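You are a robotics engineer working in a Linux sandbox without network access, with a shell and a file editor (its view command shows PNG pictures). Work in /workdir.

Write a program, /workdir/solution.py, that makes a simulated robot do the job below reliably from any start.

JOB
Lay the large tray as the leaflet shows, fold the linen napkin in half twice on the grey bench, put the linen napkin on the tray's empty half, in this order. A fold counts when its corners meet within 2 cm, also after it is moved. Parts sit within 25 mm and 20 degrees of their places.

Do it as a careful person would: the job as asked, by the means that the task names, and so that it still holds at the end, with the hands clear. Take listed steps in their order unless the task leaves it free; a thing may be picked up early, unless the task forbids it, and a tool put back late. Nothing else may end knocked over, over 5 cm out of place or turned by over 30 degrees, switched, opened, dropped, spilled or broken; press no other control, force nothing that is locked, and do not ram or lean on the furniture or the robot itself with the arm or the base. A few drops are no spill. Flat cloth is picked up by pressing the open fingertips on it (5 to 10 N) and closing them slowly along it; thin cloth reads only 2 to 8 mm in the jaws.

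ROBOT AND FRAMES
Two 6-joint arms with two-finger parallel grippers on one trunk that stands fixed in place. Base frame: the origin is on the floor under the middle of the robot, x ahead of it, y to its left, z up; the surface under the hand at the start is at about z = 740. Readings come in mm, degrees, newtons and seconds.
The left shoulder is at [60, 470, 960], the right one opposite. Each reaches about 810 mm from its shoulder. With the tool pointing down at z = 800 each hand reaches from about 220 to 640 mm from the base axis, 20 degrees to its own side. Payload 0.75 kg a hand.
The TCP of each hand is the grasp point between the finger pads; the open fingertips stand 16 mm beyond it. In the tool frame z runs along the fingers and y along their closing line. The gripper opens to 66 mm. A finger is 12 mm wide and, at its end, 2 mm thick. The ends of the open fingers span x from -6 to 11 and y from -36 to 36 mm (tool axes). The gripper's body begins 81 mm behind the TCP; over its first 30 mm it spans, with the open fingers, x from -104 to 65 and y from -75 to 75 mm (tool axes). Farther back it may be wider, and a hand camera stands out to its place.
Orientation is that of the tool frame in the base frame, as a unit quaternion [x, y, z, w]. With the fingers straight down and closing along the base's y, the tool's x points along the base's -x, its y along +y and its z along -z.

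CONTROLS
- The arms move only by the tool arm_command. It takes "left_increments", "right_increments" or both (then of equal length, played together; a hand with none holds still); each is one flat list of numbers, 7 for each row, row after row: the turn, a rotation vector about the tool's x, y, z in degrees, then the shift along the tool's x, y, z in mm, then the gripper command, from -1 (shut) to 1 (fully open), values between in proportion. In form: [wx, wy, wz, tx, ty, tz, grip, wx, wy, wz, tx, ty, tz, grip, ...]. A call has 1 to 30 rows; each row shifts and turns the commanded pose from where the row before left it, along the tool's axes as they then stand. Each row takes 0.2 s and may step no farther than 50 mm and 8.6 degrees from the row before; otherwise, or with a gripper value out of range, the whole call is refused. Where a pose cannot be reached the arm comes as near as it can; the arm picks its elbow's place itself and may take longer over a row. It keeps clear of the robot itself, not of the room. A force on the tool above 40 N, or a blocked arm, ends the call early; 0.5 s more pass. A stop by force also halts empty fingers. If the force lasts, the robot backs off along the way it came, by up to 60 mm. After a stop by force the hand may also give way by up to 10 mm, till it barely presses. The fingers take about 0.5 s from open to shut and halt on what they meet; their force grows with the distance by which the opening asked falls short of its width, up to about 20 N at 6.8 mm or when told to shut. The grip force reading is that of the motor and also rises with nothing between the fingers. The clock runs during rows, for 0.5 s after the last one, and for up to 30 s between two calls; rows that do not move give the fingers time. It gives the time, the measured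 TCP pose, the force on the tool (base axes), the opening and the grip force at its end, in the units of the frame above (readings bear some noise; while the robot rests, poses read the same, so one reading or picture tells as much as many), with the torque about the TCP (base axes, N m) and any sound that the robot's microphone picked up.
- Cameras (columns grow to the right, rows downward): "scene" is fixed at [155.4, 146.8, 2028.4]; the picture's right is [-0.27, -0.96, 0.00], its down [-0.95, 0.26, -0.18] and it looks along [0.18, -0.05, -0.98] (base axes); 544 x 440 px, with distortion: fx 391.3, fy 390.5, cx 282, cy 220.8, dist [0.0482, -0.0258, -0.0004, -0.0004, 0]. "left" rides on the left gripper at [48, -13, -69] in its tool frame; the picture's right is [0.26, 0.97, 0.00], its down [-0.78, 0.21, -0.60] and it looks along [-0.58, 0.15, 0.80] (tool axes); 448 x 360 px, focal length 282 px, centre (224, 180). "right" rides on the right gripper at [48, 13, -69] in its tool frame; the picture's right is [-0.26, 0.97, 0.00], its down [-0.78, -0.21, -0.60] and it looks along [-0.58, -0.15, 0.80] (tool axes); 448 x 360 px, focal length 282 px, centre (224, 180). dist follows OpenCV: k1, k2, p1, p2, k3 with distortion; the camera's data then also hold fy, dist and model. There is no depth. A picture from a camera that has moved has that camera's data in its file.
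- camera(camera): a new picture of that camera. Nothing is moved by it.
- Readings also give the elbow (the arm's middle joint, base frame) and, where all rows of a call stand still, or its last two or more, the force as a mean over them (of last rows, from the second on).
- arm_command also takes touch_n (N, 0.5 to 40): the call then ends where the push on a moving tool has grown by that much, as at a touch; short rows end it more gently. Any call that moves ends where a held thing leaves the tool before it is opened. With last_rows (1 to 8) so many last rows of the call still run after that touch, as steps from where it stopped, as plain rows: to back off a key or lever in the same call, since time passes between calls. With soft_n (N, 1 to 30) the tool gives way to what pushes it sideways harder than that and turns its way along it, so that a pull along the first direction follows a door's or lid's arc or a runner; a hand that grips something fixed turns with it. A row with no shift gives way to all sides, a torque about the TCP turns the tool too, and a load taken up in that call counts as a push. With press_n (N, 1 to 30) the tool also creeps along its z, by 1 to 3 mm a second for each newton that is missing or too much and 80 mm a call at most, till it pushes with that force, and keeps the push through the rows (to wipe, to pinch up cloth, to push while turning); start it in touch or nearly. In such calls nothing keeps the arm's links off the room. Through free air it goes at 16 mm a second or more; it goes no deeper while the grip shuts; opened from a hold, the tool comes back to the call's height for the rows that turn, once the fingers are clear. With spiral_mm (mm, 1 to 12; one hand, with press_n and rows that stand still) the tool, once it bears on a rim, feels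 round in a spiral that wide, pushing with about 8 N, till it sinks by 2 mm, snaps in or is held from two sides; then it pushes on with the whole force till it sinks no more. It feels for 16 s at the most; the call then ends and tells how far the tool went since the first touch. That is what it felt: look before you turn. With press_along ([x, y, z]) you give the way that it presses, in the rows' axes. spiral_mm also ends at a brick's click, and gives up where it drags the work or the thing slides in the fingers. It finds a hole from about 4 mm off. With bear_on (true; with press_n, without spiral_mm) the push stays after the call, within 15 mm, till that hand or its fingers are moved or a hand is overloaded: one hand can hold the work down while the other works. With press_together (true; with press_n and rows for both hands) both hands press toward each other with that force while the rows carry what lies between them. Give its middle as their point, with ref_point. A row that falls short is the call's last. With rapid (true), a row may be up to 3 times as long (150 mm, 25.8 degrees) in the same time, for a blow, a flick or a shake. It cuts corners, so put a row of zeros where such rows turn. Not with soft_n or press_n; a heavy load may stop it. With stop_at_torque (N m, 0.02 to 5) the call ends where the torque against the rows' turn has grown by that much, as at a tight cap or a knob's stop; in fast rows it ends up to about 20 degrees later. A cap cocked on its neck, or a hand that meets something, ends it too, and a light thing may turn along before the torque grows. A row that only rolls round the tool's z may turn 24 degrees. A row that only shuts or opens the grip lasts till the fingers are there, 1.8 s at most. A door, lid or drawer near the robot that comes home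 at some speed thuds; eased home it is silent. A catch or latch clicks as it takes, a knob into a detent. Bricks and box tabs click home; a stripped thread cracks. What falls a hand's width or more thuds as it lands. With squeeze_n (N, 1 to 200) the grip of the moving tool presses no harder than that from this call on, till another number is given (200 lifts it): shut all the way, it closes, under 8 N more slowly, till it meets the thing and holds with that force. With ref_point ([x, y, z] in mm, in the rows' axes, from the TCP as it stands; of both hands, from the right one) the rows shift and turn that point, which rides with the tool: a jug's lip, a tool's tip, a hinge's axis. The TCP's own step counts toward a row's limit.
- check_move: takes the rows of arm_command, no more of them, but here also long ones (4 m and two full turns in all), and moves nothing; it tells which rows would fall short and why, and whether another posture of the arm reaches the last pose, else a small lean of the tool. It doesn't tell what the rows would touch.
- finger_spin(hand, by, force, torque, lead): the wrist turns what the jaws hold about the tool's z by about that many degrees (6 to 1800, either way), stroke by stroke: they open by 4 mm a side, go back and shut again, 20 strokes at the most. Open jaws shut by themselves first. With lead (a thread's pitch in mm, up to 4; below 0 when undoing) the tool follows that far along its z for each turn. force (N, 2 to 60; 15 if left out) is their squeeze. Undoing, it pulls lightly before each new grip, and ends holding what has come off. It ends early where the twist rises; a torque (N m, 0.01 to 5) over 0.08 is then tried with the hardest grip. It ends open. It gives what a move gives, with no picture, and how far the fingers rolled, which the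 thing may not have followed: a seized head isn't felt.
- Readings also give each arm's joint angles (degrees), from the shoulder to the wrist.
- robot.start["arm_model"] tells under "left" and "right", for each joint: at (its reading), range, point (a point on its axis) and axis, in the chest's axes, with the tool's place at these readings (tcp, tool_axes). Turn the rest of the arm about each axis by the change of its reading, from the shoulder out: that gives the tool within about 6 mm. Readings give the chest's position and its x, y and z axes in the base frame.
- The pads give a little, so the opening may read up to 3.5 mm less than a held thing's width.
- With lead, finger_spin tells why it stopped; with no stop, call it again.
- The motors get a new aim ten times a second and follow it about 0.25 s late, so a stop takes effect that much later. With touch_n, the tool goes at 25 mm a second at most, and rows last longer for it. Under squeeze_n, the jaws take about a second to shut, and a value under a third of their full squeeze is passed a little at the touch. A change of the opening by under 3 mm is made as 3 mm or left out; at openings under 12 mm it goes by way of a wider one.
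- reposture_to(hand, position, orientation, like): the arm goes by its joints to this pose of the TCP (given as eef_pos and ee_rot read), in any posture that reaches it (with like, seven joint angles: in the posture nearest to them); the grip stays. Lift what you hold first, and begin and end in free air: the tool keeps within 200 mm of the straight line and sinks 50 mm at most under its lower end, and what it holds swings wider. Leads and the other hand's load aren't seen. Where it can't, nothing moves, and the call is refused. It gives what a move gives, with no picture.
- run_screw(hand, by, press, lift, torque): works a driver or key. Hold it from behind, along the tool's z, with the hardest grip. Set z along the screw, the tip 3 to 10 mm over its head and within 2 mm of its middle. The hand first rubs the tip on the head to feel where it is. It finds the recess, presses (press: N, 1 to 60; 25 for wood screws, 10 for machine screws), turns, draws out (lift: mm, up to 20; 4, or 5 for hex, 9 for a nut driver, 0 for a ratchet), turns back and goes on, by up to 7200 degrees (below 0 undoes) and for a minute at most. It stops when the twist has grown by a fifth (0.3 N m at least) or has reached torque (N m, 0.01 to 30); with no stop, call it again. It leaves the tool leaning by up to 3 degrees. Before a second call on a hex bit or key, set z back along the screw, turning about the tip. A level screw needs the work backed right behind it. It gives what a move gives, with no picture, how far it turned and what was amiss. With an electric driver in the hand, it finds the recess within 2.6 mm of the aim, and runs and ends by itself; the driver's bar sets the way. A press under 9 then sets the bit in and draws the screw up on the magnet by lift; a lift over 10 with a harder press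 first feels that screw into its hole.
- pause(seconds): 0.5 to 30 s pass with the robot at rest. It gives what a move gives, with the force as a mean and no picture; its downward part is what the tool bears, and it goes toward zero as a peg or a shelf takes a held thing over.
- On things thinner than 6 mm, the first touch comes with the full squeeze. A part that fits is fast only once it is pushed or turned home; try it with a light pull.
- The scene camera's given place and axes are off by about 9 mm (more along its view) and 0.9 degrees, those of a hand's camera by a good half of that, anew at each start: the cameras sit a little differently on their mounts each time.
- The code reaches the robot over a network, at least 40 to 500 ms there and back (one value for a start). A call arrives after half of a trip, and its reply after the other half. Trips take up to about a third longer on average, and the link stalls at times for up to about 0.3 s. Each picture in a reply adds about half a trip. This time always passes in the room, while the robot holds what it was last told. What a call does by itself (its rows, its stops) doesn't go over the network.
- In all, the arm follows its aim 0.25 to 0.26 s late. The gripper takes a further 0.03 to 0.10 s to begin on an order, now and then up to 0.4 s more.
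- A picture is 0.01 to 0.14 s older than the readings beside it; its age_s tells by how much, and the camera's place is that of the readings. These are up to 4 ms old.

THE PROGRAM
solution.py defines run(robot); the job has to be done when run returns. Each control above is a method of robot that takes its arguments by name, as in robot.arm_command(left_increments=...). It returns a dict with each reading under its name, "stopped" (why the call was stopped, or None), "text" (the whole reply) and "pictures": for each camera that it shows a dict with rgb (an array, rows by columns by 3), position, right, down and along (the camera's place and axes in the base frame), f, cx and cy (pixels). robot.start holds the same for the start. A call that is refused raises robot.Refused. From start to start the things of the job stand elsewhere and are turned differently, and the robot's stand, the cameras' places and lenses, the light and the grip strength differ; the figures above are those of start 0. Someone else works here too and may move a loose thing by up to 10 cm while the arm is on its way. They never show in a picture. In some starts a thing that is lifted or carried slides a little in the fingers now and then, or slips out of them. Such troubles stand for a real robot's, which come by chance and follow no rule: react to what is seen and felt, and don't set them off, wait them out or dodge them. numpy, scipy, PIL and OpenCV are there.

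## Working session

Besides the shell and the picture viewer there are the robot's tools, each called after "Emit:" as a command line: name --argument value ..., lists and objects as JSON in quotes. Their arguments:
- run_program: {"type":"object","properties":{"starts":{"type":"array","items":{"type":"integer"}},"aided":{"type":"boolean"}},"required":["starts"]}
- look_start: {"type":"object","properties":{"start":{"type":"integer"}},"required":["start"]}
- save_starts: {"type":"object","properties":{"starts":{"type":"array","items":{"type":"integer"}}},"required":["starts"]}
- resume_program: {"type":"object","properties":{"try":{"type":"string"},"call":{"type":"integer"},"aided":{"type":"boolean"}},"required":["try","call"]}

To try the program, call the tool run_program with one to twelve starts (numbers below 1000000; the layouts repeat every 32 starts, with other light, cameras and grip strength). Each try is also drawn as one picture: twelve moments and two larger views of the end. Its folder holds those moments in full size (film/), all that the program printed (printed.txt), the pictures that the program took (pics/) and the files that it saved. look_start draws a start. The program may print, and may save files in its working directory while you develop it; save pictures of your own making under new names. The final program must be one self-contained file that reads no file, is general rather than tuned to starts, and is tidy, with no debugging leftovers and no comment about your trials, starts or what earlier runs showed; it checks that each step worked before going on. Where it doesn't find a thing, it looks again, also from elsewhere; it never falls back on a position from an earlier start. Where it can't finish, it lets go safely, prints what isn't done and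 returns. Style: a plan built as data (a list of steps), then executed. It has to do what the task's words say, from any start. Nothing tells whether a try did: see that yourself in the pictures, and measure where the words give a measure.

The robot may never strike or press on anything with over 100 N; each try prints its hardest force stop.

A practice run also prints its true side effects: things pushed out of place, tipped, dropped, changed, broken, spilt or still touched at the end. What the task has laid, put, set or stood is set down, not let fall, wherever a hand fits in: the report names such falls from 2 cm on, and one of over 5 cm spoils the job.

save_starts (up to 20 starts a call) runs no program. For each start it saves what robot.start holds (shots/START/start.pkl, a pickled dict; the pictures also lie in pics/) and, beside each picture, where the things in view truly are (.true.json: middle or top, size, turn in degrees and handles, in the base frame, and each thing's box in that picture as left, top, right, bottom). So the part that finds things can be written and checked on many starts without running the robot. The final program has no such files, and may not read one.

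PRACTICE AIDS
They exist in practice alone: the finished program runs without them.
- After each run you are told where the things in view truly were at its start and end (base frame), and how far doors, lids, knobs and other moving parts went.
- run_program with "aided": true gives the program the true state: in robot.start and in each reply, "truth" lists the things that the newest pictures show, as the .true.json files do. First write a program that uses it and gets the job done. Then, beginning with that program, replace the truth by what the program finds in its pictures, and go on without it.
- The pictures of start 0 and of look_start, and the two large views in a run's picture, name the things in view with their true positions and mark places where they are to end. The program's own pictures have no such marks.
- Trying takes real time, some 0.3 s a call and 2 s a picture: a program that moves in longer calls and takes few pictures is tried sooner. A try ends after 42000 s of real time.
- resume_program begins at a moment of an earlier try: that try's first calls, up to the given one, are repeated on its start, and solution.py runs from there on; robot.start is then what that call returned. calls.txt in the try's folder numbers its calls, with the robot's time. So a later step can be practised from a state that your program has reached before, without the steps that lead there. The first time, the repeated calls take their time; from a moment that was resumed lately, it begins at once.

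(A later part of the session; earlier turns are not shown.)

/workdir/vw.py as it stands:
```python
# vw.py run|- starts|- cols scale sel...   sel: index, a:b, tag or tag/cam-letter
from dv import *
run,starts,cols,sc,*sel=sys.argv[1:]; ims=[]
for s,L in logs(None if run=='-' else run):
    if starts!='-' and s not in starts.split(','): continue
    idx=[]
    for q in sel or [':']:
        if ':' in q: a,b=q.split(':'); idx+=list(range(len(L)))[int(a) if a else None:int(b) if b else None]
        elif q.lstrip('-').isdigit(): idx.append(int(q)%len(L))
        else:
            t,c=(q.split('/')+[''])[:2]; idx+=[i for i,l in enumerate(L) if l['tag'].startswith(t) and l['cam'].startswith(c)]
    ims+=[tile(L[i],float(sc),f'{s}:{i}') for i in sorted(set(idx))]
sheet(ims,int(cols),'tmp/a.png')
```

```bash
cd /workdir && python3 vw.py 037 135 4 1.0 46:54 && cp tmp/a.png tmp/b.png && python3 vw.py 037 142 4 1.0 53:60; for r in 032 033 034 035 036 037; do echo; echo RUN $r; for d in runs/${r}_*; do echo -n "${d#*start} $(grep VARIANT $d/notes.txt | cut -c9-60) :"; sed -n '1,/RESULT fold the napkin in half [0-9]/p' $d/notes.txt | awk '/REL pinch/{printf " %s(z%s F%s lv%s,%s)w%s",$3,$11,$13,$5,$6,$15} /RESULT fold the napkin in half [0-9]/{printf " => %s %s",$8,$9}'; echo; done; done | cut -c1-250
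```

```text
RUN 032
0 {'biases': (4.2, 2.4), 'depth': 10, 'force': 7, 'lim : l(z1.2 F19 lv0.2,0.1)w1.6 r(z-0.3 F17 lv0.1,0.1)w1.6 => [4.0, 6.0,
1 {'biases': (4.8, 2.8), 'depth': 13, 'force': 7, 'lim : l(z0.2 F19 lv-0.1,-0.0)w4.9 r(z-0.3 F17 lv0.2,0.3)w1.7
11 {'biases': (-0.5, -0.3), 'depth': 10, 'force': 7, 'l : l(z0.2 F17 lv0.1,0.1)w1.5 r(z0.2 F16 lv-0.2,-0.2)w0.0
15 {'biases': (-0.5, -0.3), 'depth': 13, 'force': 7, 'l : l(z-0.1 F18 lv0.1,0.1)w1.7 r(z0.6 F19 lv0.1,0.0)w1.7 => [3.0, 7.0,
2 {'biases': (-0.5, -0.3), 'depth': 10, 'force': 7, 'l : l(z-0.6 F17 lv0.0,0.3)w1.6 r(z0.4 F11 lv-0.2,-0.4)w1.6 => [5.0, 1.0,
3 {'biases': (4.8, 2.8), 'depth': 13, 'force': 7, 'lim : l(z0.2 F17 lv0.1,0.2)w1.7 r(z-0.6 F14 lv-0.1,-0.1)w1.7 => [3.0, 11.0,
34 {'biases': (4.8, 2.8), 'depth': 10, 'force': 7, 'lim : l(z-0.4 F14 lv0.2,0.0)w1.6 r(z0.5 F17 lv0.1,-0.1)w1.6 => [2.0, 2.0,
4 {'biases': (4.8, 2.8), 'depth': 10, 'force': 7, 'lim : l(z0.1 F17 lv-0.0,0.0)w1.7 r(z-0.2 F17 lv-0.1,0.3)w1.7 => [2.0, 4.0,
43 {'biases': (-0.5, -0.3), 'depth': 10, 'force': 7, 'l : l(z0.1 F17 lv0.2,0.2)w1.7 r(z0.1 F17 lv0.1,0.2)w1.7 => [2.0, 4.0,
5 {'biases': (-0.5, -0.3), 'depth': 10, 'force': 7, 'l : l(z0.3 F18 lv0.1,0.1)w1.8 r(z1.6 F19 lv0.1,0.2)w1.5 => [2.0, 5.0,
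7 {'biases': (4.2, 2.4), 'depth': 10, 'force': 7, 'lim : l(z0.3 F11 lv0.1,0.0)w0.0 r(z-0.6 F13 lv0.0,0.3)w1.8
9 {'biases': (4.8, 2.8), 'depth': 10, 'force': 7, 'lim : l(z-0.5 F10 lv-0.0,0.1)w1.5 r(z1.1 F18 lv0.1,-0.0)w1.5 => [8.0, 5.0,

RUN 033
0 {'biases': (2.2, 1.3), 'depth': 11.5, 'force': 7, 'l : l(z0.9 F20 lv0.1,-0.2)w1.9 r(z-0.3 F19 lv-0.0,-0.1)w1.9
1 {'biases': (2.2, 1.3), 'depth': 11.5, 'force': 7, 'l : l(z0.4 F17 lv-0.0,0.1)w2.0 r(z-0.3 F8 lv0.1,-0.0)w1.8
11 {'biases': (2.2, 1.3), 'depth': 11.5, 'force': 7, 'l : l(z0.3 F15 lv0.2,0.1)w1.5 r(z0.6 F21 lv-0.1,-0.2)w1.5
15 {'biases': (2.2, 1.3), 'depth': 11.5, 'force': 7, 'l : l(z-0.1 F16 lv0.0,-0.3)w1.5 r(z0.6 F17 lv-0.1,0.1)w1.7
2 {'biases': (2.2, 1.3), 'depth': 11.5, 'force': 7, 'l : l(z-0.3 F16 lv0.1,-0.1)w1.6 r(z0.5 F17 lv-0.1,-0.1)w1.6
3 {'biases': (2.2, 1.3), 'depth': 11.5, 'force': 7, 'l : l(z0.1 F18 lv0.2,0.1)w1.7 r(z-0.3 F15 lv-0.0,-0.3)w1.7
34 {'biases': (2.2, 1.3), 'depth': 11.5, 'force': 7, 'l : l(z-0.3 F16 lv-0.0,-0.1)w1.6 r(z0.7 F18 lv0.1,-0.1)w2.0
4 {'biases': (2.2, 1.3), 'depth': 11.5, 'force': 7, 'l : l(z0.0 F17 lv0.1,-0.1)w1.7 r(z-0.1 F18 lv-0.1,-0.1)w1.7
43 {'biases': (2.2, 1.3), 'depth': 11.5, 'force': 7, 'l : l(z-0.3 F18 lv0.1,-0.2)w1.7 r(z0.3 F16 lv0.0,-0.3)w1.7
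5 {'biases': (2.2, 1.3), 'depth': 11.5, 'force': 7, 'l : l(z0.5 F16 lv0.0,-0.1)w1.8 r(z1.5 F20 lv0.1,0.4)w6.6
7 {'biases': (2.2, 1.3), 'depth': 11.5, 'force': 7, 'l : l(z0.9 F18 lv0.1,-0.2)w1.6 r(z-0.6 F14 lv0.2,-0.1)w1.8
9 {'biases': (2.2, 1.3), 'depth': 11.5, 'force': 7, 'l : l(z-0.6 F16 lv0.1,0.2)w1.5 r(z0.6 F17 lv0.1,0.2)w1.9

RUN 034
0 {'biases': (2.2, 1.3), 'depth': 11, 'force': 7, 'lim : l(z1.2 F18 lv0.2,-0.2)w1.9 r(z0.0 F17 lv-0.1,0.1)w1.6
1 {'biases': (2.2, 1.3), 'depth': 11, 'force': 7, 'lim : l(z0.3 F19 lv-0.0,-0.0)w3.2 r(z-0.2 F19 lv-0.0,-0.2)w5.5 => [15.0, 15.0,
11 {'biases': (2.2, 1.3), 'depth': 11, 'force': 7, 'lim : l(z0.3 F7 lv0.2,0.2)w1.5 r(z0.5 F20 lv0.1,-0.1)w1.5 => [9.0, 14.0,
15 {'biases': (2.2, 1.3), 'depth': 11, 'force': 7, 'lim : l(z0.0 F17 lv0.2,-0.1)w1.5 r(z0.3 F16 lv0.2,0.1)w1.7 => [11.0, 13.0,
2 {'biases': (2.2, 1.3), 'depth': 11, 'force': 7, 'lim : l(z-0.4 F16 lv-0.1,0.1)w1.6 r(z0.7 F12 lv-0.0,0.1)w1.6 => [9.0, 17.0,
3 {'biases': (2.2, 1.3), 'depth': 11, 'force': 7, 'lim : l(z-0.1 F18 lv0.0,0.0)w1.7 r(z-0.3 F16 lv-0.1,0.0)w1.7 => [12.0, 16.0,
34 {'biases': (2.2, 1.3), 'depth': 11, 'force': 7, 'lim : l(z-0.4 F10 lv0.1,-0.0)w1.6 r(z0.3 F19 lv-0.1,0.2)w1.6 => [9.0, 18.0,
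4 {'biases': (2.2, 1.3), 'depth': 11, 'force': 7, 'lim : l(z0.1 F17 lv-0.1,-0.1)w1.7 r(z0.0 F17 lv0.1,0.2)w1.7 => [9.0, 18.0,
43 {'biases': (2.2, 1.3), 'depth': 11, 'force': 7, 'lim : l(z0.1 F15 lv-0.0,0.2)w1.7 r(z0.3 F21 lv-0.0,-0.3)w1.7
5 {'biases': (2.2, 1.3), 'depth': 11, 'force': 7, 'lim : l(z0.2 F18 lv0.1,0.3)w1.5 r(z1.6 F19 lv-0.2,-0.4)w1.8 => [5.0, 14.0,
7 {'biases': (2.2, 1.3), 'depth': 11, 'force': 7, 'lim : l(z0.9 F9 lv0.1,-0.2)w1.8 r(z-0.3 F7 lv-0.1,-0.2)w1.8
9 {'biases': (2.2, 1.3), 'depth': 11, 'force': 7, 'lim : l(z-0.4 F15 lv0.1,0.2)w1.5 r(z0.6 F18 lv0.1,0.1)w7.2 => [13.0, 14.0,

RUN 035
0 {'mode': 'fake1', 'done': 0} : l(z1.3 F16 lv0.0,0.4)w1.6 r(z-0.4 F17 lv0.1,-0.1)w1.6 l(z0.8 F17 lv0.0,-0.1)w1.9 => [11.0, 1.0,
1 {'mode': 'provoke', 'done': 0} : l(z0.1 F19 lv0.0,0.0)w2.7 r(z-0.7 F13 lv-0.3,0.1)w1.7 => [3.0, 6.0,
11 {'mode': 'fake2', 'done': 0} : l(z0.1 F17 lv0.2,0.3)w1.5 r(z0.6 F17 lv-0.0,-0.1)w0.0 r(z0.7 F16 lv0.2,-0.4)w1.9 => [3.0, 2.0,
12 {'mode': 'provoke', 'done': 0} : l(z1.1 F17 lv0.2,0.3)w1.8 r(z0.1 F17 lv0.1,0.1)w1.8 => [2.0, 3.0,
15 {'mode': 'fake1', 'done': 0} : l(z-0.0 F18 lv0.2,0.2)w1.7 r(z0.6 F14 lv-0.1,-0.1)w1.7 l(z0.2 F8 lv-0.1,-0.1)w1.8 => [8.0, 4.0,
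2 {'mode': 'provoke', 'done': 0} : l(z-0.2 F7 lv-0.0,-0.1)w1.6 r(z0.0 F17 lv0.1,-0.2)w1.6 => [6.0, 2.0,
3 {'mode': 'provoke', 'done': 0} : l(z0.1 F20 lv0.2,0.2)w2.6 r(z0.3 F10 lv0.2,0.2)w2.3 => [13.0, 5.0,
43 {'mode': 'fake2', 'done': 0} : l(z0.1 F17 lv0.1,0.1)w1.7 r(z0.3 F21 lv0.0,-0.0)w1.7 => [3.0, 4.0,
5 {'mode': 'provoke', 'done': 0} : l(z0.0 F17 lv0.1,0.1)w1.5 r(z1.4 F20 lv-0.1,0.2)w1.5 => [9.0, 11.0,
6 {'mode': 'fake2', 'done': 0} : l(z1.1 F18 lv-0.0,0.2)w0.0 r(z-0.1 F18 lv0.1,0.4)w1.6 l(z1.1 F19 lv0.2,-0.0)w1.8 => [3.0, 5.0,
7 {'mode': 'provoke', 'done': 0} : l(z0.8 F14 lv0.0,0.2)w1.9 r(z-0.8 F16 lv0.0,0.1)w3.4 => [5.0, 4.0,
9 {'mode': 'fake1', 'done': 0} : l(z-0.6 F17 lv0.1,-0.1)w1.5 r(z0.7 F16 lv-0.1,0.0)w1.9 l(z-0.6 F13 lv0.1,0.2)w1.9 => [8.0, 6.0,

RUN 036
100 {'crab': 15, 'taut': 0} : l(z0.1 F13 lv-0.1,-0.3)w0.0 r(z0.0 F16 lv-0.1,-0.2)w1.6 l(z0.3 F15 lv-0.1,-0.3)w1.9 => [8.0, 11.0,
103 {'crab': 15, 'taut': 0} : l(z0.6 F14 lv0.1,0.1)w1.7 r(z-1.0 F17 lv0.2,-0.1)w1.7 => [7.0, 6.0,
104 {'crab': 15, 'taut': 0} : l(z0.2 F17 lv0.1,-0.1)w1.8 r(z0.5 F17 lv0.2,-0.0)w1.8 => [7.0, 6.0,
105 {'crab': 0, 'taut': 2} : l(z-0.2 F17 lv-0.1,0.3)w3.5 r(z1.0 F18 lv0.1,0.0)w3.5 => [8.0, 6.0,
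106 {'crab': 15, 'taut': 0} : l(z0.5 F16 lv-0.1,0.0)w1.5 r(z1.5 F19 lv0.2,0.1)w1.8 => [7.0, 7.0,
109 {'crab': 15, 'taut': 2} : l(z0.9 F11 lv-0.0,-0.0)w0.0 r(z0.5 F16 lv0.1,0.4)w1.4 l(z0.8 F17 lv-0.2,0.3)w1.8 => [6.0, 14.0,
110 {'crab': 0, 'taut': 2} : l(z-0.3 F17 lv0.0,-0.3)w1.7 r(z1.1 F19 lv0.2,0.0)w1.7 => [6.0, 9.0,
111 {'crab': 0, 'taut': 2} : l(z-0.4 F11 lv0.1,-0.0)w1.6 r(z0.1 F14 lv0.2,-0.0)w1.6 => [3.0, 4.0,
96 {'crab': 0, 'taut': 2} : l(z-0.4 F16 lv0.1,0.1)w1.4 r(z1.6 F12 lv-0.5,-0.5)w0.0 r(z1.4 F20 lv0.1,-0.0)w1.8 => [5.0, 6.0,
97 {'crab': 15, 'taut': 2} : l(z-0.8 F11 lv-0.1,-0.0)w1.6 r(z0.9 F20 lv0.1,0.1)w4.8 => [9.0, 19.0,
98 {'crab': 0, 'taut': 0} : l(z-0.0 F16 lv-0.1,-0.1)w1.6 r(z0.1 F16 lv0.2,-0.1)w1.7 => [3.0, 3.0,
99 {'crab': 15, 'taut': 0} :

RUN 037
128 {} : l(z-0.1 F15 lv0.0,0.1)w1.6 r(z0.9 F17 lv0.1,-0.0)w1.4 => [2.0, 1.0,
129 {} :
131 {} :
132 {} : l(z-0.0 F18 lv0.0,0.2)w1.6 r(z0.1 F14 lv-0.1,-0.2)w1.6 => [9.0, 3.0,
133 {} : l(z0.6 F19 lv0.1,0.3)w1.7 r(z0.3 F17 lv-0.3,-0.2)w4.3 => [10.0, 15.0,
134 {} : l(z0.6 F14 lv0.1,0.0)w1.6 r(z0.7 F12 lv-0.0,-0.3)w1.6 => [10.0, 4.0,
135 {} : l(z0.5 F16 lv-0.0,0.1)w0.0 r(z-0.7 F18 lv-0.0,0.0)w1.3 l(z0.7 F10 lv-0.0,0.0)w1.7 => [8.0, 60.0,
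136 {} : l(z0.7 F17 lv0.2,0.2)w5.3 r(z-0.1 F17 lv0.1,-0.0)w1.7 => [4.0, 5.0,
139 {} : l(z0.0 F18 lv0.2,-0.0)w1.8 r(z0.7 F18 lv0.0,0.0)w1.5 => [6.0, 6.0,
140 {} : l(z1.5 F14 lv0.1,-0.0)w1.8 r(z-0.1 F17 lv0.2,0.3)w3.4 => [1.0, 2.0,
142 {} : l(z0.3 F13 lv0.0,0.2)w0.0 r(z-0.0 F19 lv0.2,-0.1)w0.0 l(z0.3 F19 lv0.0,0.0)w1.9 r(z-0.3 F14 lv-0.0,-0.3)w1.7 => [15.0, 20.0,
143 {} : l(z-0.5 F16 lv-0.1,0.3)w1.8 r(z0.4 F17 lv-0.1,-0.1)w1.8 => [5.0, 2.0,
```

View /workdir/tmp/b.png

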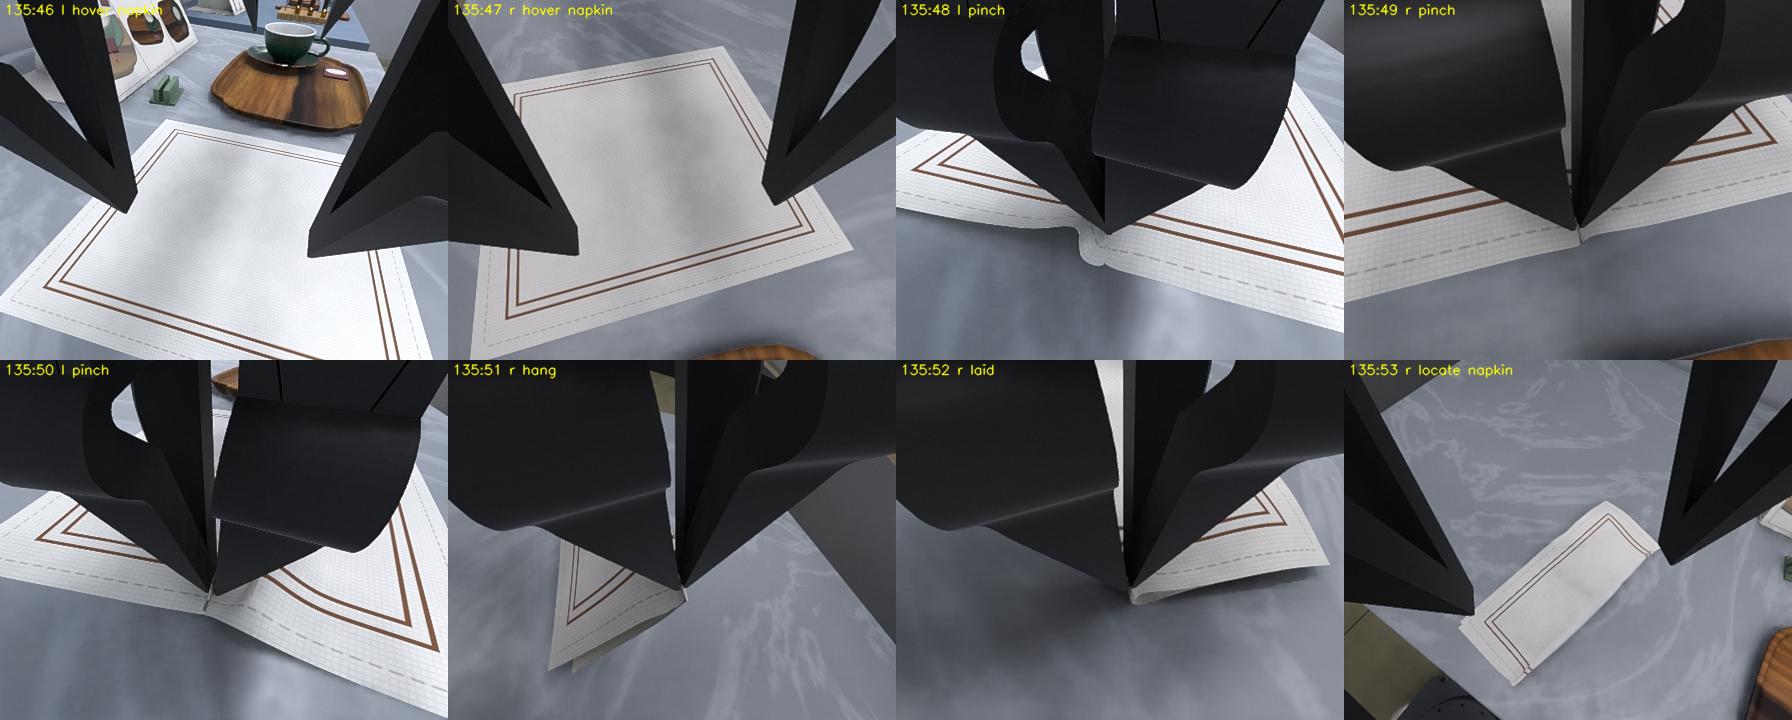

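View /workdir/tmp/a.png

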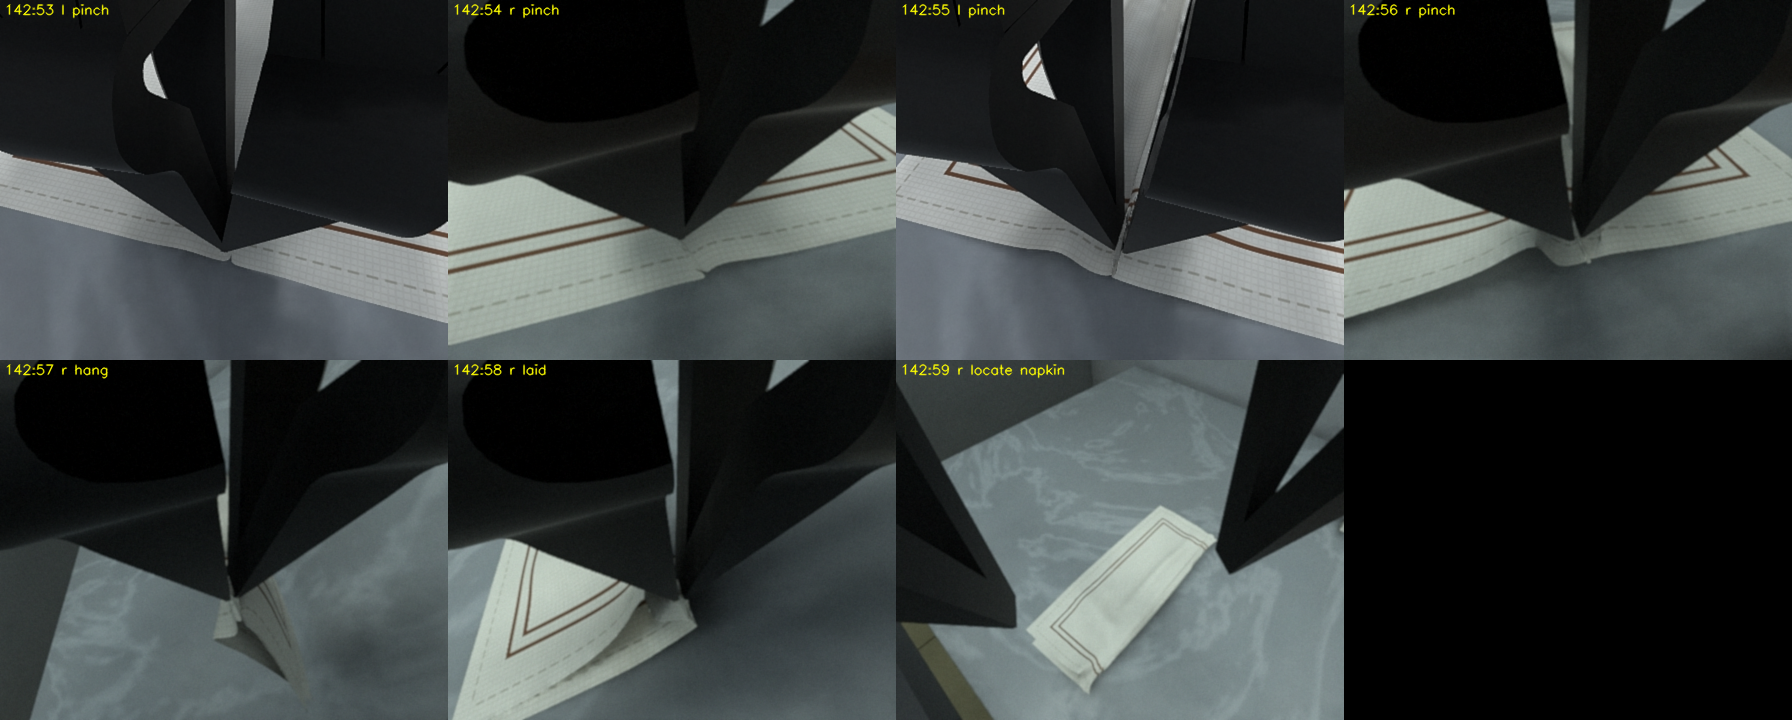

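```bash
cd /workdir && for r in 032 033 034 035 036 037; do f=$(ls -d runs/${r}_* | head -1); echo $r $(grep -o "Fold(half=124.*" $f/solution.py | cut -c1-110); done; grep -h VARIANT runs/033*/notes.txt | cut -c60-200; sed -n '/^def vary/,$p' runs/033_start0/solution.py | tail -42 | head -30; cat ca.py
```

```text
032 Fold(half=124, inset=16, opening=40, biases=(2, 1.5), low=7, taut=1,
033 Fold(half=124, inset=16, opening=40, biases=(2, 1.5), low=7, taut=1,
034 Fold(half=124, inset=16, opening=48, biases=(2, 1.5), low=7, taut=1,
035 Fold(half=124, inset=16, opening=43, biases=(0, 0), low=7, taut=1,
036 Fold(half=124, inset=16, opening=43, biases=(0, 0), low=7, taut=1,
037 Fold(half=124, inset=16, opening=43, biases=(0, 0), low=7, taut=1,
limit': 14, 'k': 2}
limit': 14, 'k': 1}
limit': 14, 'k': 3}
limit': 14, 'k': 2}
limit': 14, 'k': 1}
limit': 14, 'k': 1}
limit': 14, 'k': 2}
limit': 14, 'k': 2}
limit': 14, 'k': 3}
limit': 14, 'k': 1}
limit': 14, 'k': 0}
limit': 14, 'k': 2}

@dev  # dev
def run(robot):
    table = Table(Rig(robot))
    begin(table)  # dev
    plan = make_plan(table)
    for index, (name, step, *details) in enumerate(plan):
        try:
            step(table, *details)
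            done(table, name)  # dev
        except (Trouble, robot.Refused) as reason:
            print(f"Could not {name}: {reason}.")
            print("Not done:", "; ".join(entry[0] for entry in plan[index:]) + ".")
            note("TROUBLE", name, reason)  # dev
            break
    let_go_safely(table)
    snap(table.rig, "final", "scene")  # dev
def vary(k): VARIANT.update(k=k % 4)
_make_plan = make_plan
def trial(table, action, following, openings):
    rig, napkin = table.rig, table.napkin
    for opening in openings:
        table.locate(napkin)
        poses = take_aim(table, action.plan(table, following), True)
        before = cloth(rig, 'before')
        held = pinch(rig, poses, opening, action.force, action.drift)
        snap(rig, "pinch", "left", "right"); c = cloth(rig, "pinch"); t = thing(rig.truth, 'linen napkin')
        n = polar(action.angle - 90); u = polar(action.angle); m = before.mean(0); out = []
        for arm in rig.arms:
            mine = ((before - m) @ u * arm.side > 0); far = (before - m) @ n > 0
# cloth table: per start fold 1 mismatch, fold 2 offsets (top pair minus bottom pair: along = toward free end, tang = toward open edge), carry
from dv import *
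import re,json
def own(l):
    t=thing(l['truth'],'linen napkin'); return None if not t else A(t['own_corners'])[:,:2]
def spread(c): return round(np.linalg.norm(c[:,None]-c,axis=2).max())
def nums(s): return [float(x) for x in re.findall(r'-?\d+\.?\d*',s)]
rows=[]
for r in last(sys.argv[1]):
    s=r.split('start')[1]
    if not glob.glob(r+'/log.pkl'): continue
    L=pickle.load(open(r+'/log.pkl','rb')); N=open(r+'/notes.txt').read().split('\n')
    var=next(l for l in N if l.startswith('VARIANT')); var=re.sub(r"[{}' ]","",var[8:]); var=','.join(x for x in re.findall(r'\w+:(?:\([^)]*\)|[^,]+)',var) if x.split(':')[0] in sys.argv[2:])
    laid=[i for i,l in enumerate(L) if l['tag']=='laid']; out=[f'{s:>3} {var}']
    pos={int(l.split()[1]):k for k,l in enumerate(N) if l.startswith('pic ')}
    for f,i in enumerate(laid[:2]):
        before=N[:pos[i]]; plan=nums([l for l in before if l.startswith('plan fold')][-1])
        mid,ang,end,eang=A(plan[:2]),plan[3],A(plan[4:6]),plan[7]
        p=max(k for k in range(i) if L[k]['tag']=='pinch'); cp=next(own(L[k]) for k in (p,p-1) if own(L[k]) is not None)
        j=next((k for k in range(i+1,len(L)) if L[k]['tag'].startswith('locate nap') and own(L[k]) is not None),None)
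        if j is None: break
        c=own(L[j]); t=thing(L[j]['truth'],'linen napkin')
        n0,n1=polar(ang-90)[:2],polar(eang-90)[:2]; way=np.sign((end-c.mean(0))@n1); ahead=n1*way; left=polar(eang)[:2]
        top=((cp-mid)@n0*way<0)
        pin=[l for l in before if l.startswith('REL pinch')][-2:]; w=[nums(l.split(' w ')[1])[0] for l in pin]; lv=[nums(l)[1] for l in pin]
        asym=abs((cp[top].mean(0)-mid)@n0)-abs((cp[~top].mean(0)-mid)@n0)
        B=np.c_[-ahead,left]
        if f==0:
            lr=(cp-mid)@polar(ang)[:2]>0
            d=[(c[top&m].mean(0)-c[~top&m].mean(0))@B for m in (lr,~lr)]
            out.append(f"F1 lean {plan[10]:.0f},{plan[13]:.0f} w{way:.0f} L{d[0].round().astype(int).tolist()} R{d[1].round().astype(int).tolist()} h{t['top_z']-740:.0f} o{t['lies_open']}")
            upper=top
        else:
            ref=c[~top&~upper].mean(0)   # outer corner of the bottom pair
            pts=[(c[m].mean(0)-ref)@B for m in (~top&upper,top&upper,top&~upper)]
            out.append(f"F2 {ang:.0f}>{eang:.0f} w{w} lv{lv} asym {asym:.0f} "+' '.join(str(q.round().astype(int).tolist()) for q in pts).replace(', ',',')+f" h{t['top_z']-740:.0f} = {spread(c)}")
    dr=[i for i,l in enumerate(L) if l['tag']=='drawn']
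    if dr:
        cs=[own(L[k]) for k in (dr[0]-1,dr[0],len(L)-1)]; out.append('C '+'>'.join(str(spread(c)) if c is not None else '?' for c in cs))
    print(' | '.join(out))
```

```bash
cd /workdir && tail -16 runs/033_start0/solution.py; grep -h "RESULT trial\|RESULT open\|RESULT [0-9]" runs/033*/notes.txt | head -30; for r in 034 035 036 037; do python3 ca.py $r | cut -c1-170; done
```

```text
        snap(rig, "pinch", "left", "right"); c = cloth(rig, "pinch"); t = thing(rig.truth, 'linen napkin')
        n = polar(action.angle - 90); u = polar(action.angle); m = before.mean(0); out = []
        for arm in rig.arms:
            mine = ((before - m) @ u * arm.side > 0); far = (before - m) @ n > 0
            out.append([round(float(((before - c) @ n)[mine & far][0])), round(float(((c - before) @ n)[mine & ~far][0]))])
        w0 = [a.width for a in rig.arms]
        stopped = hold_above(rig, poses, 25, 10)
        if held and not stopped:
            stopped = rig.follow({arm: [(p + Z * 28 + u * arm.side * 4, axes)] for arm, (p, axes) in poses.items()}, step=3, rest=3)
        snap(rig, "lifted", "left", "right")
        note('TRIAL', opening, 'pitch', [action.hands[a][0] for a in rig.arms], 'drawn', out, 'top', t['top_z'] - 740, 'w', w0, [a.width for a in rig.arms], bool(stopped))
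        smooth_out(rig, poses)
        c = cloth(rig, 'after'); note('TRIAL flat', gap(c, np.roll(c, 1, 0)).round().tolist(), thing(rig.truth, 'linen napkin')['top_z'] - 740)
def make_plan(table):
    plan = _make_plan(table); first, second = plan[5][2:]
    return plan[:2] + [('trial', trial, first, second, np.roll([44, 48, 52, 56], VARIANT['k']))]
  0 
  1  | F1 lean 10,-20 w-1 L[-15, 0] R[-15, 0] h12 o0.48 | F2 75>90 w[2.0, 2.1] lv[-0.3, -0.1] asym 2 [-5,-10] [-4,-4] [-10,14] h16 = 25 | C 12>12>12
  2  | F1 lean -30,20 w1 L[-9, -2] R[-17, -1] h14 o0.46
  3  | F1 lean -20,20 w1 L[-12, 1] R[-16, 1] h9 o0.47 | F2 94>75 w[1.7, 2.0] lv[-0.9, 0.6] asym 3 [-9,-1] [1,-25] [2,-5] h21 = 26 | C 34>35>33
  4  | F1 lean 20,-20 w-1 L[-9, -2] R[-18, -3] h14 o0.47 | F2 77>90 w[2.0, 2.3] lv[0.0, 0.3] asym -9 [-3,-12] [-6,-10] [-4,-1] h18 = 12 | C 15>20>20
  5  | F1 lean -30,20 w1 L[-5, -2] R[-14, -3] h12 o0.46
  7 
  9  | F1 lean -30,30 w1 L[-13, 1] R[-14, 1] h10 o0.47 | F2 104>90 w[1.9, 4.2] lv[-0.2, -0.2] asym 14 [5,-13] [10,-20] [8,-2] h16 = 22 | C 28>28>10
 11  | F1 lean -30,20 w1 L[-9, 1] R[-14, 1] h12 o0.48 | F2 97>105 w[2.3, 2.7] lv[0.3, 0.3] asym -12 [-2,-1] [-5,-4] [-12,10] h16 = 16 | C 9>7>6
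 15  | F1 lean -30,20 w1 L[-11, 1] R[-13, 2] h13 o0.47
 34  | F1 lean -30,20 w1 L[-9, -3] R[-18, -3] h13 o0.49 | F2 94>105 w[1.6, 2.0] lv[0.0, 0.0] asym -11 [-15,6] [-9,-10] [-6,7] h26 = 17 | C 25>30>23
 43  | F1 lean -30,20 w1 L[-10, 6] R[3, 6] h28 o0.3
  0  | F1 lean 10,-20 w-1 L[-1, 0] R[1, 0] h11 o0.43 | F2 75>90 w[4.5, 4.8] lv[-0.0, -0.2] asym -5 [8,142] [0,142] [56,69] h30 = 142 | C 141>178>179
  1  | F1 lean 10,-20 w-1 L[1, 2] R[6, 3] h13 o0.47 | F2 75>90 w[2.0, 2.1] lv[-0.3, 0.1] asym 11 [-11,19] [-4,9] [-8,9] h24 = 22
  2  | F1 lean -30,20 w1 L[6, 0] R[2, -1] h17 o0.44 | F2 93>90 w[1.8, 2.0] lv[0.2, -0.2] asym -10 [-8,19] [-14,19] [-16,20] h21 = 26 | C 14>15>16
  3  | F1 lean -20,20 w1 L[13, 0] R[5, -1] h13 o0.47 | F2 90>90 w[2.0, 2.0] lv[-0.2, -0.1] asym -21 [-8,21] [-11,15] [-11,13] h20 = 22
  5  | F1 lean -30,20 w1 L[8, -3] R[-10, -5] h23 o0.45 | F2 90>75 w[2.0, 2.2] lv[-0.6, -0.7] asym 1 [-9,11] [1,2] [-3,10] h26 = 14 | C 22>28>10
  6  | F1 lean 10,-20 w-1 L[1, -3] R[4, -3] h13 o0.44 | F2 75>90 w[5.2, 2.5] lv[-0.1, -0.1] asym 2 [-9,14] [-2,8] [4,5] h23 = 17 | C 13>18>17
  7  | F1 lean 10,-20 w-1 L[4, -3] R[-4, -2] h15 o0.45 | F2 85>105 w[1.8, 2.2] lv[-0.4, -0.1] asym -15 [-12,11] [-12,15] [1,4] h23 = 20 | C 13>13>13
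  9  | F1 lean -30,30 w1 L[-5, 6] R[3, 6] h11 o0.43 | F2 104>90 w[4.2, 5.3] lv[-0.1, -0.2] asym 5 [0,2] [-1,7] [6,6] h21 = 8 | C 8>12>11
 11  | F1 lean -30,20 w1 L[3, 0] R[-2, 0] h12 o0.43 | F2 96>105 w[3.4, 2.3] lv[0.4, -0.1] asym -2 [-7,14] [0,-9] [2,-5] h18 = 24 | C 14>20>19
 12  | F1 lean 10,-20 w-1 L[0, 2] R[1, 2] h15 o0.47 | F2 74>90 w[2.1, 2.1] lv[-0.1, -0.0] asym 7 [-17,12] [-3,3] [-7,6] h21 = 21 | C 16>18>19
 15  | F1 lean -30,20 w1 L[8, -1] R[-4, -1] h10 o0.44 | F2 93>75 w[2.0, 2.7] lv[-0.3, -0.0] asym 1 [-4,15] [7,5] [2,12] h14 = 15 | C 10>14>13
 43  | F1 lean -30,20 w1 L[1, 3] R[3, 3] h14 o0.44 | F2 91>105 w[2.0, 2.2] lv[-0.0, -0.0] asym -5 [-17,33] [-17,11] [2,-10] h20 = 47 | C 21>21>11
 96  | F1 lean -30,20 w1 L[0, 5] R[3, 5] h11 o0.42 | F2 95>105 w[1.8, 3.6] lv[0.1, -0.2] asym -9 [2,8] [-2,4] [5,1] h22 = 8
 97  | F1 lean -30,20 w1 L[3, 8] R[16, 9] h12 o0.45 | F2 93>90 w[4.0, 1.8] lv[0.2, 0.1] asym -0 [-6,20] [-9,19] [1,4] h17 = 21 | C 14>18>9
 98  | F1 lean -30,20 w1 L[3, 1] R[-3, 1] h10 o0.44 | F2 95>90 w[1.8, 4.3] lv[0.2, -0.3] asym -17 [0,5] [6,-4] [9,0] h20 = 11 | C 17>14>13
 99 
100  | F1 lean 20,-20 w-1 L[-8, -1] R[-10, -1] h9 o0.44 | F2 77>90 w[3.7, 4.0] lv[0.2, -0.1] asym -7 [-2,-6] [-1,-14] [2,-5] h15 = 14 | C 18>21>11
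103  | F1 lean 10,-20 w-1 L[5, -5] R[5, -4] h18 o0.44 | F2 74>105 w[3.6, 4.5] lv[0.0, -0.2] asym -11 [5,4] [-6,9] [2,1] h22 = 12
104  | F1 lean -30,20 w1 L[7, 1] R[6, 1] h14 o0.44 | F2 92>105 w[1.8, 2.8] lv[0.1, 0.1] asym 7 [-9,18] [-2,-4] [-3,-5] h18 = 24 | C 35>33>33
105  | F1 lean -30,30 w1 L[-6, 6] R[0, 5] h17 o0.46 | F2 105>90 w[2.0, 2.0] lv[-0.2, 0.2] asym 6 [-2,2] [-10,8] [2,7] h22 = 13 | C 13>12>5
106  | F1 lean -30,20 w1 L[7, 3] R[7, 3] h15 o0.43 | F2 94>90 w[2.4, 3.3] lv[0.0, -0.1] asym 1 [4,8] [7,9] [8,7] h20 = 11 | C 13>14>15
109  | F1 lean 10,-20 w-1 L[1, -6] R[-13, -7] h14 o0.45 | F2 79>90 w[2.1, 2.1] lv[-0.1, -0.0] asym -0 [-5,-3] [-4,1] [5,3] h21 = 12 | C 15>14>14
110  | F1 lean -30,20 w1 L[6, 2] R[9, 2] h12 o0.45 | F2 93>90 w[1.9, 3.6] lv[0.2, 0.1] asym -13 [-8,16] [-7,15] [-1,5] h19 = 18 | C 19>19>19
111  | F1 lean -30,20 w1 L[-3, 0] R[-4, 1] h8 o0.44 | F2 93>90 w[1.9, 1.9] lv[-0.1, -0.2] asym -2 [-9,6] [-6,0] [7,-3] h26 = 18 | C 21>17>19
128  | F1 lean -30,20 w1 L[-1, 2] R[0, 1] h19 o0.44 | F2 93>90 w[4.9, 3.6] lv[0.1, -0.2] asym -8 [-18,23] [-19,19] [-3,7] h22 = 29 | C 12>15>13
129 
131 
132  | F1 lean 20,-20 w-1 L[5, -4] R[0, -3] h15 o0.43 | F2 77>90 w[2.7, 2.6] lv[-0.3, 0.4] asym -7 [-4,7] [-6,3] [4,-3] h26 = 13 | C 12>22>12
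133  | F1 lean -30,20 w1 L[9, 6] R[14, 5] h11 o0.47 | F2 95>75 w[2.6, 2.5] lv[0.1, 0.1] asym -1 [-6,18] [2,17] [9,5] h17 = 19 | C 15>16>16
134  | F1 lean 10,-20 w-1 L[10, -3] R[1, -4] h11 o0.46 | F2 74>90 w[1.9, 1.9] lv[-0.0, -0.2] asym -7 [-4,8] [-13,1] [-3,-8] h23 = 16 | C 16>18>17
135  | F1 lean 10,-20 w-1 L[5, -6] R[55, -24] h16 o0.42 | F2 78>90 w[2.1, 2.1] lv[-0.0, 0.1] asym 7 [17,58] [18,59] [30,54] h19 = 62 | C 62>62>59
136  | F1 lean -30,20 w1 L[1, 4] R[2, 4] h15 o0.44 | F2 92>90 w[4.3, 3.1] lv[-0.6, -0.5] asym 5 [-1,8] [6,6] [13,1] h22 = 16 | C 18>14>14
139  | F1 lean -30,20 w1 L[5, 3] R[5, 3] h15 o0.44 | F2 93>90 w[1.8, 2.1] lv[0.1, -0.0] asym -6 [3,9] [-1,7] [0,6] h19 = 9 | C 9>9>9
140  | F1 lean 10,-20 w-1 L[0, 0] R[2, 0] h11 o0.44 | F2 74>90 w[2.1, 2.1] lv[0.1, 0.0] asym 4 [-4,7] [2,-8] [9,-9] h25 = 21 | C 10>19>7
142  | F1 lean -30,20 w1 L[14, 6] R[18, 7] h17 o0.41 | F2 92>90 w[1.7, 2.2] lv[0.1, 0.0] asym -5 [-10,33] [-16,25] [1,-1] h20 = 36 | C 40>43>41
143  | F1 lean -20,30 w1 L[5, 1] R[1, 1] h8 o0.46 | F2 104>90 w[3.2, 3.6] lv[-0.2, 0.0] asym -7 [2,7] [6,1] [11,0] h16 = 11 | C 12>10>9
```

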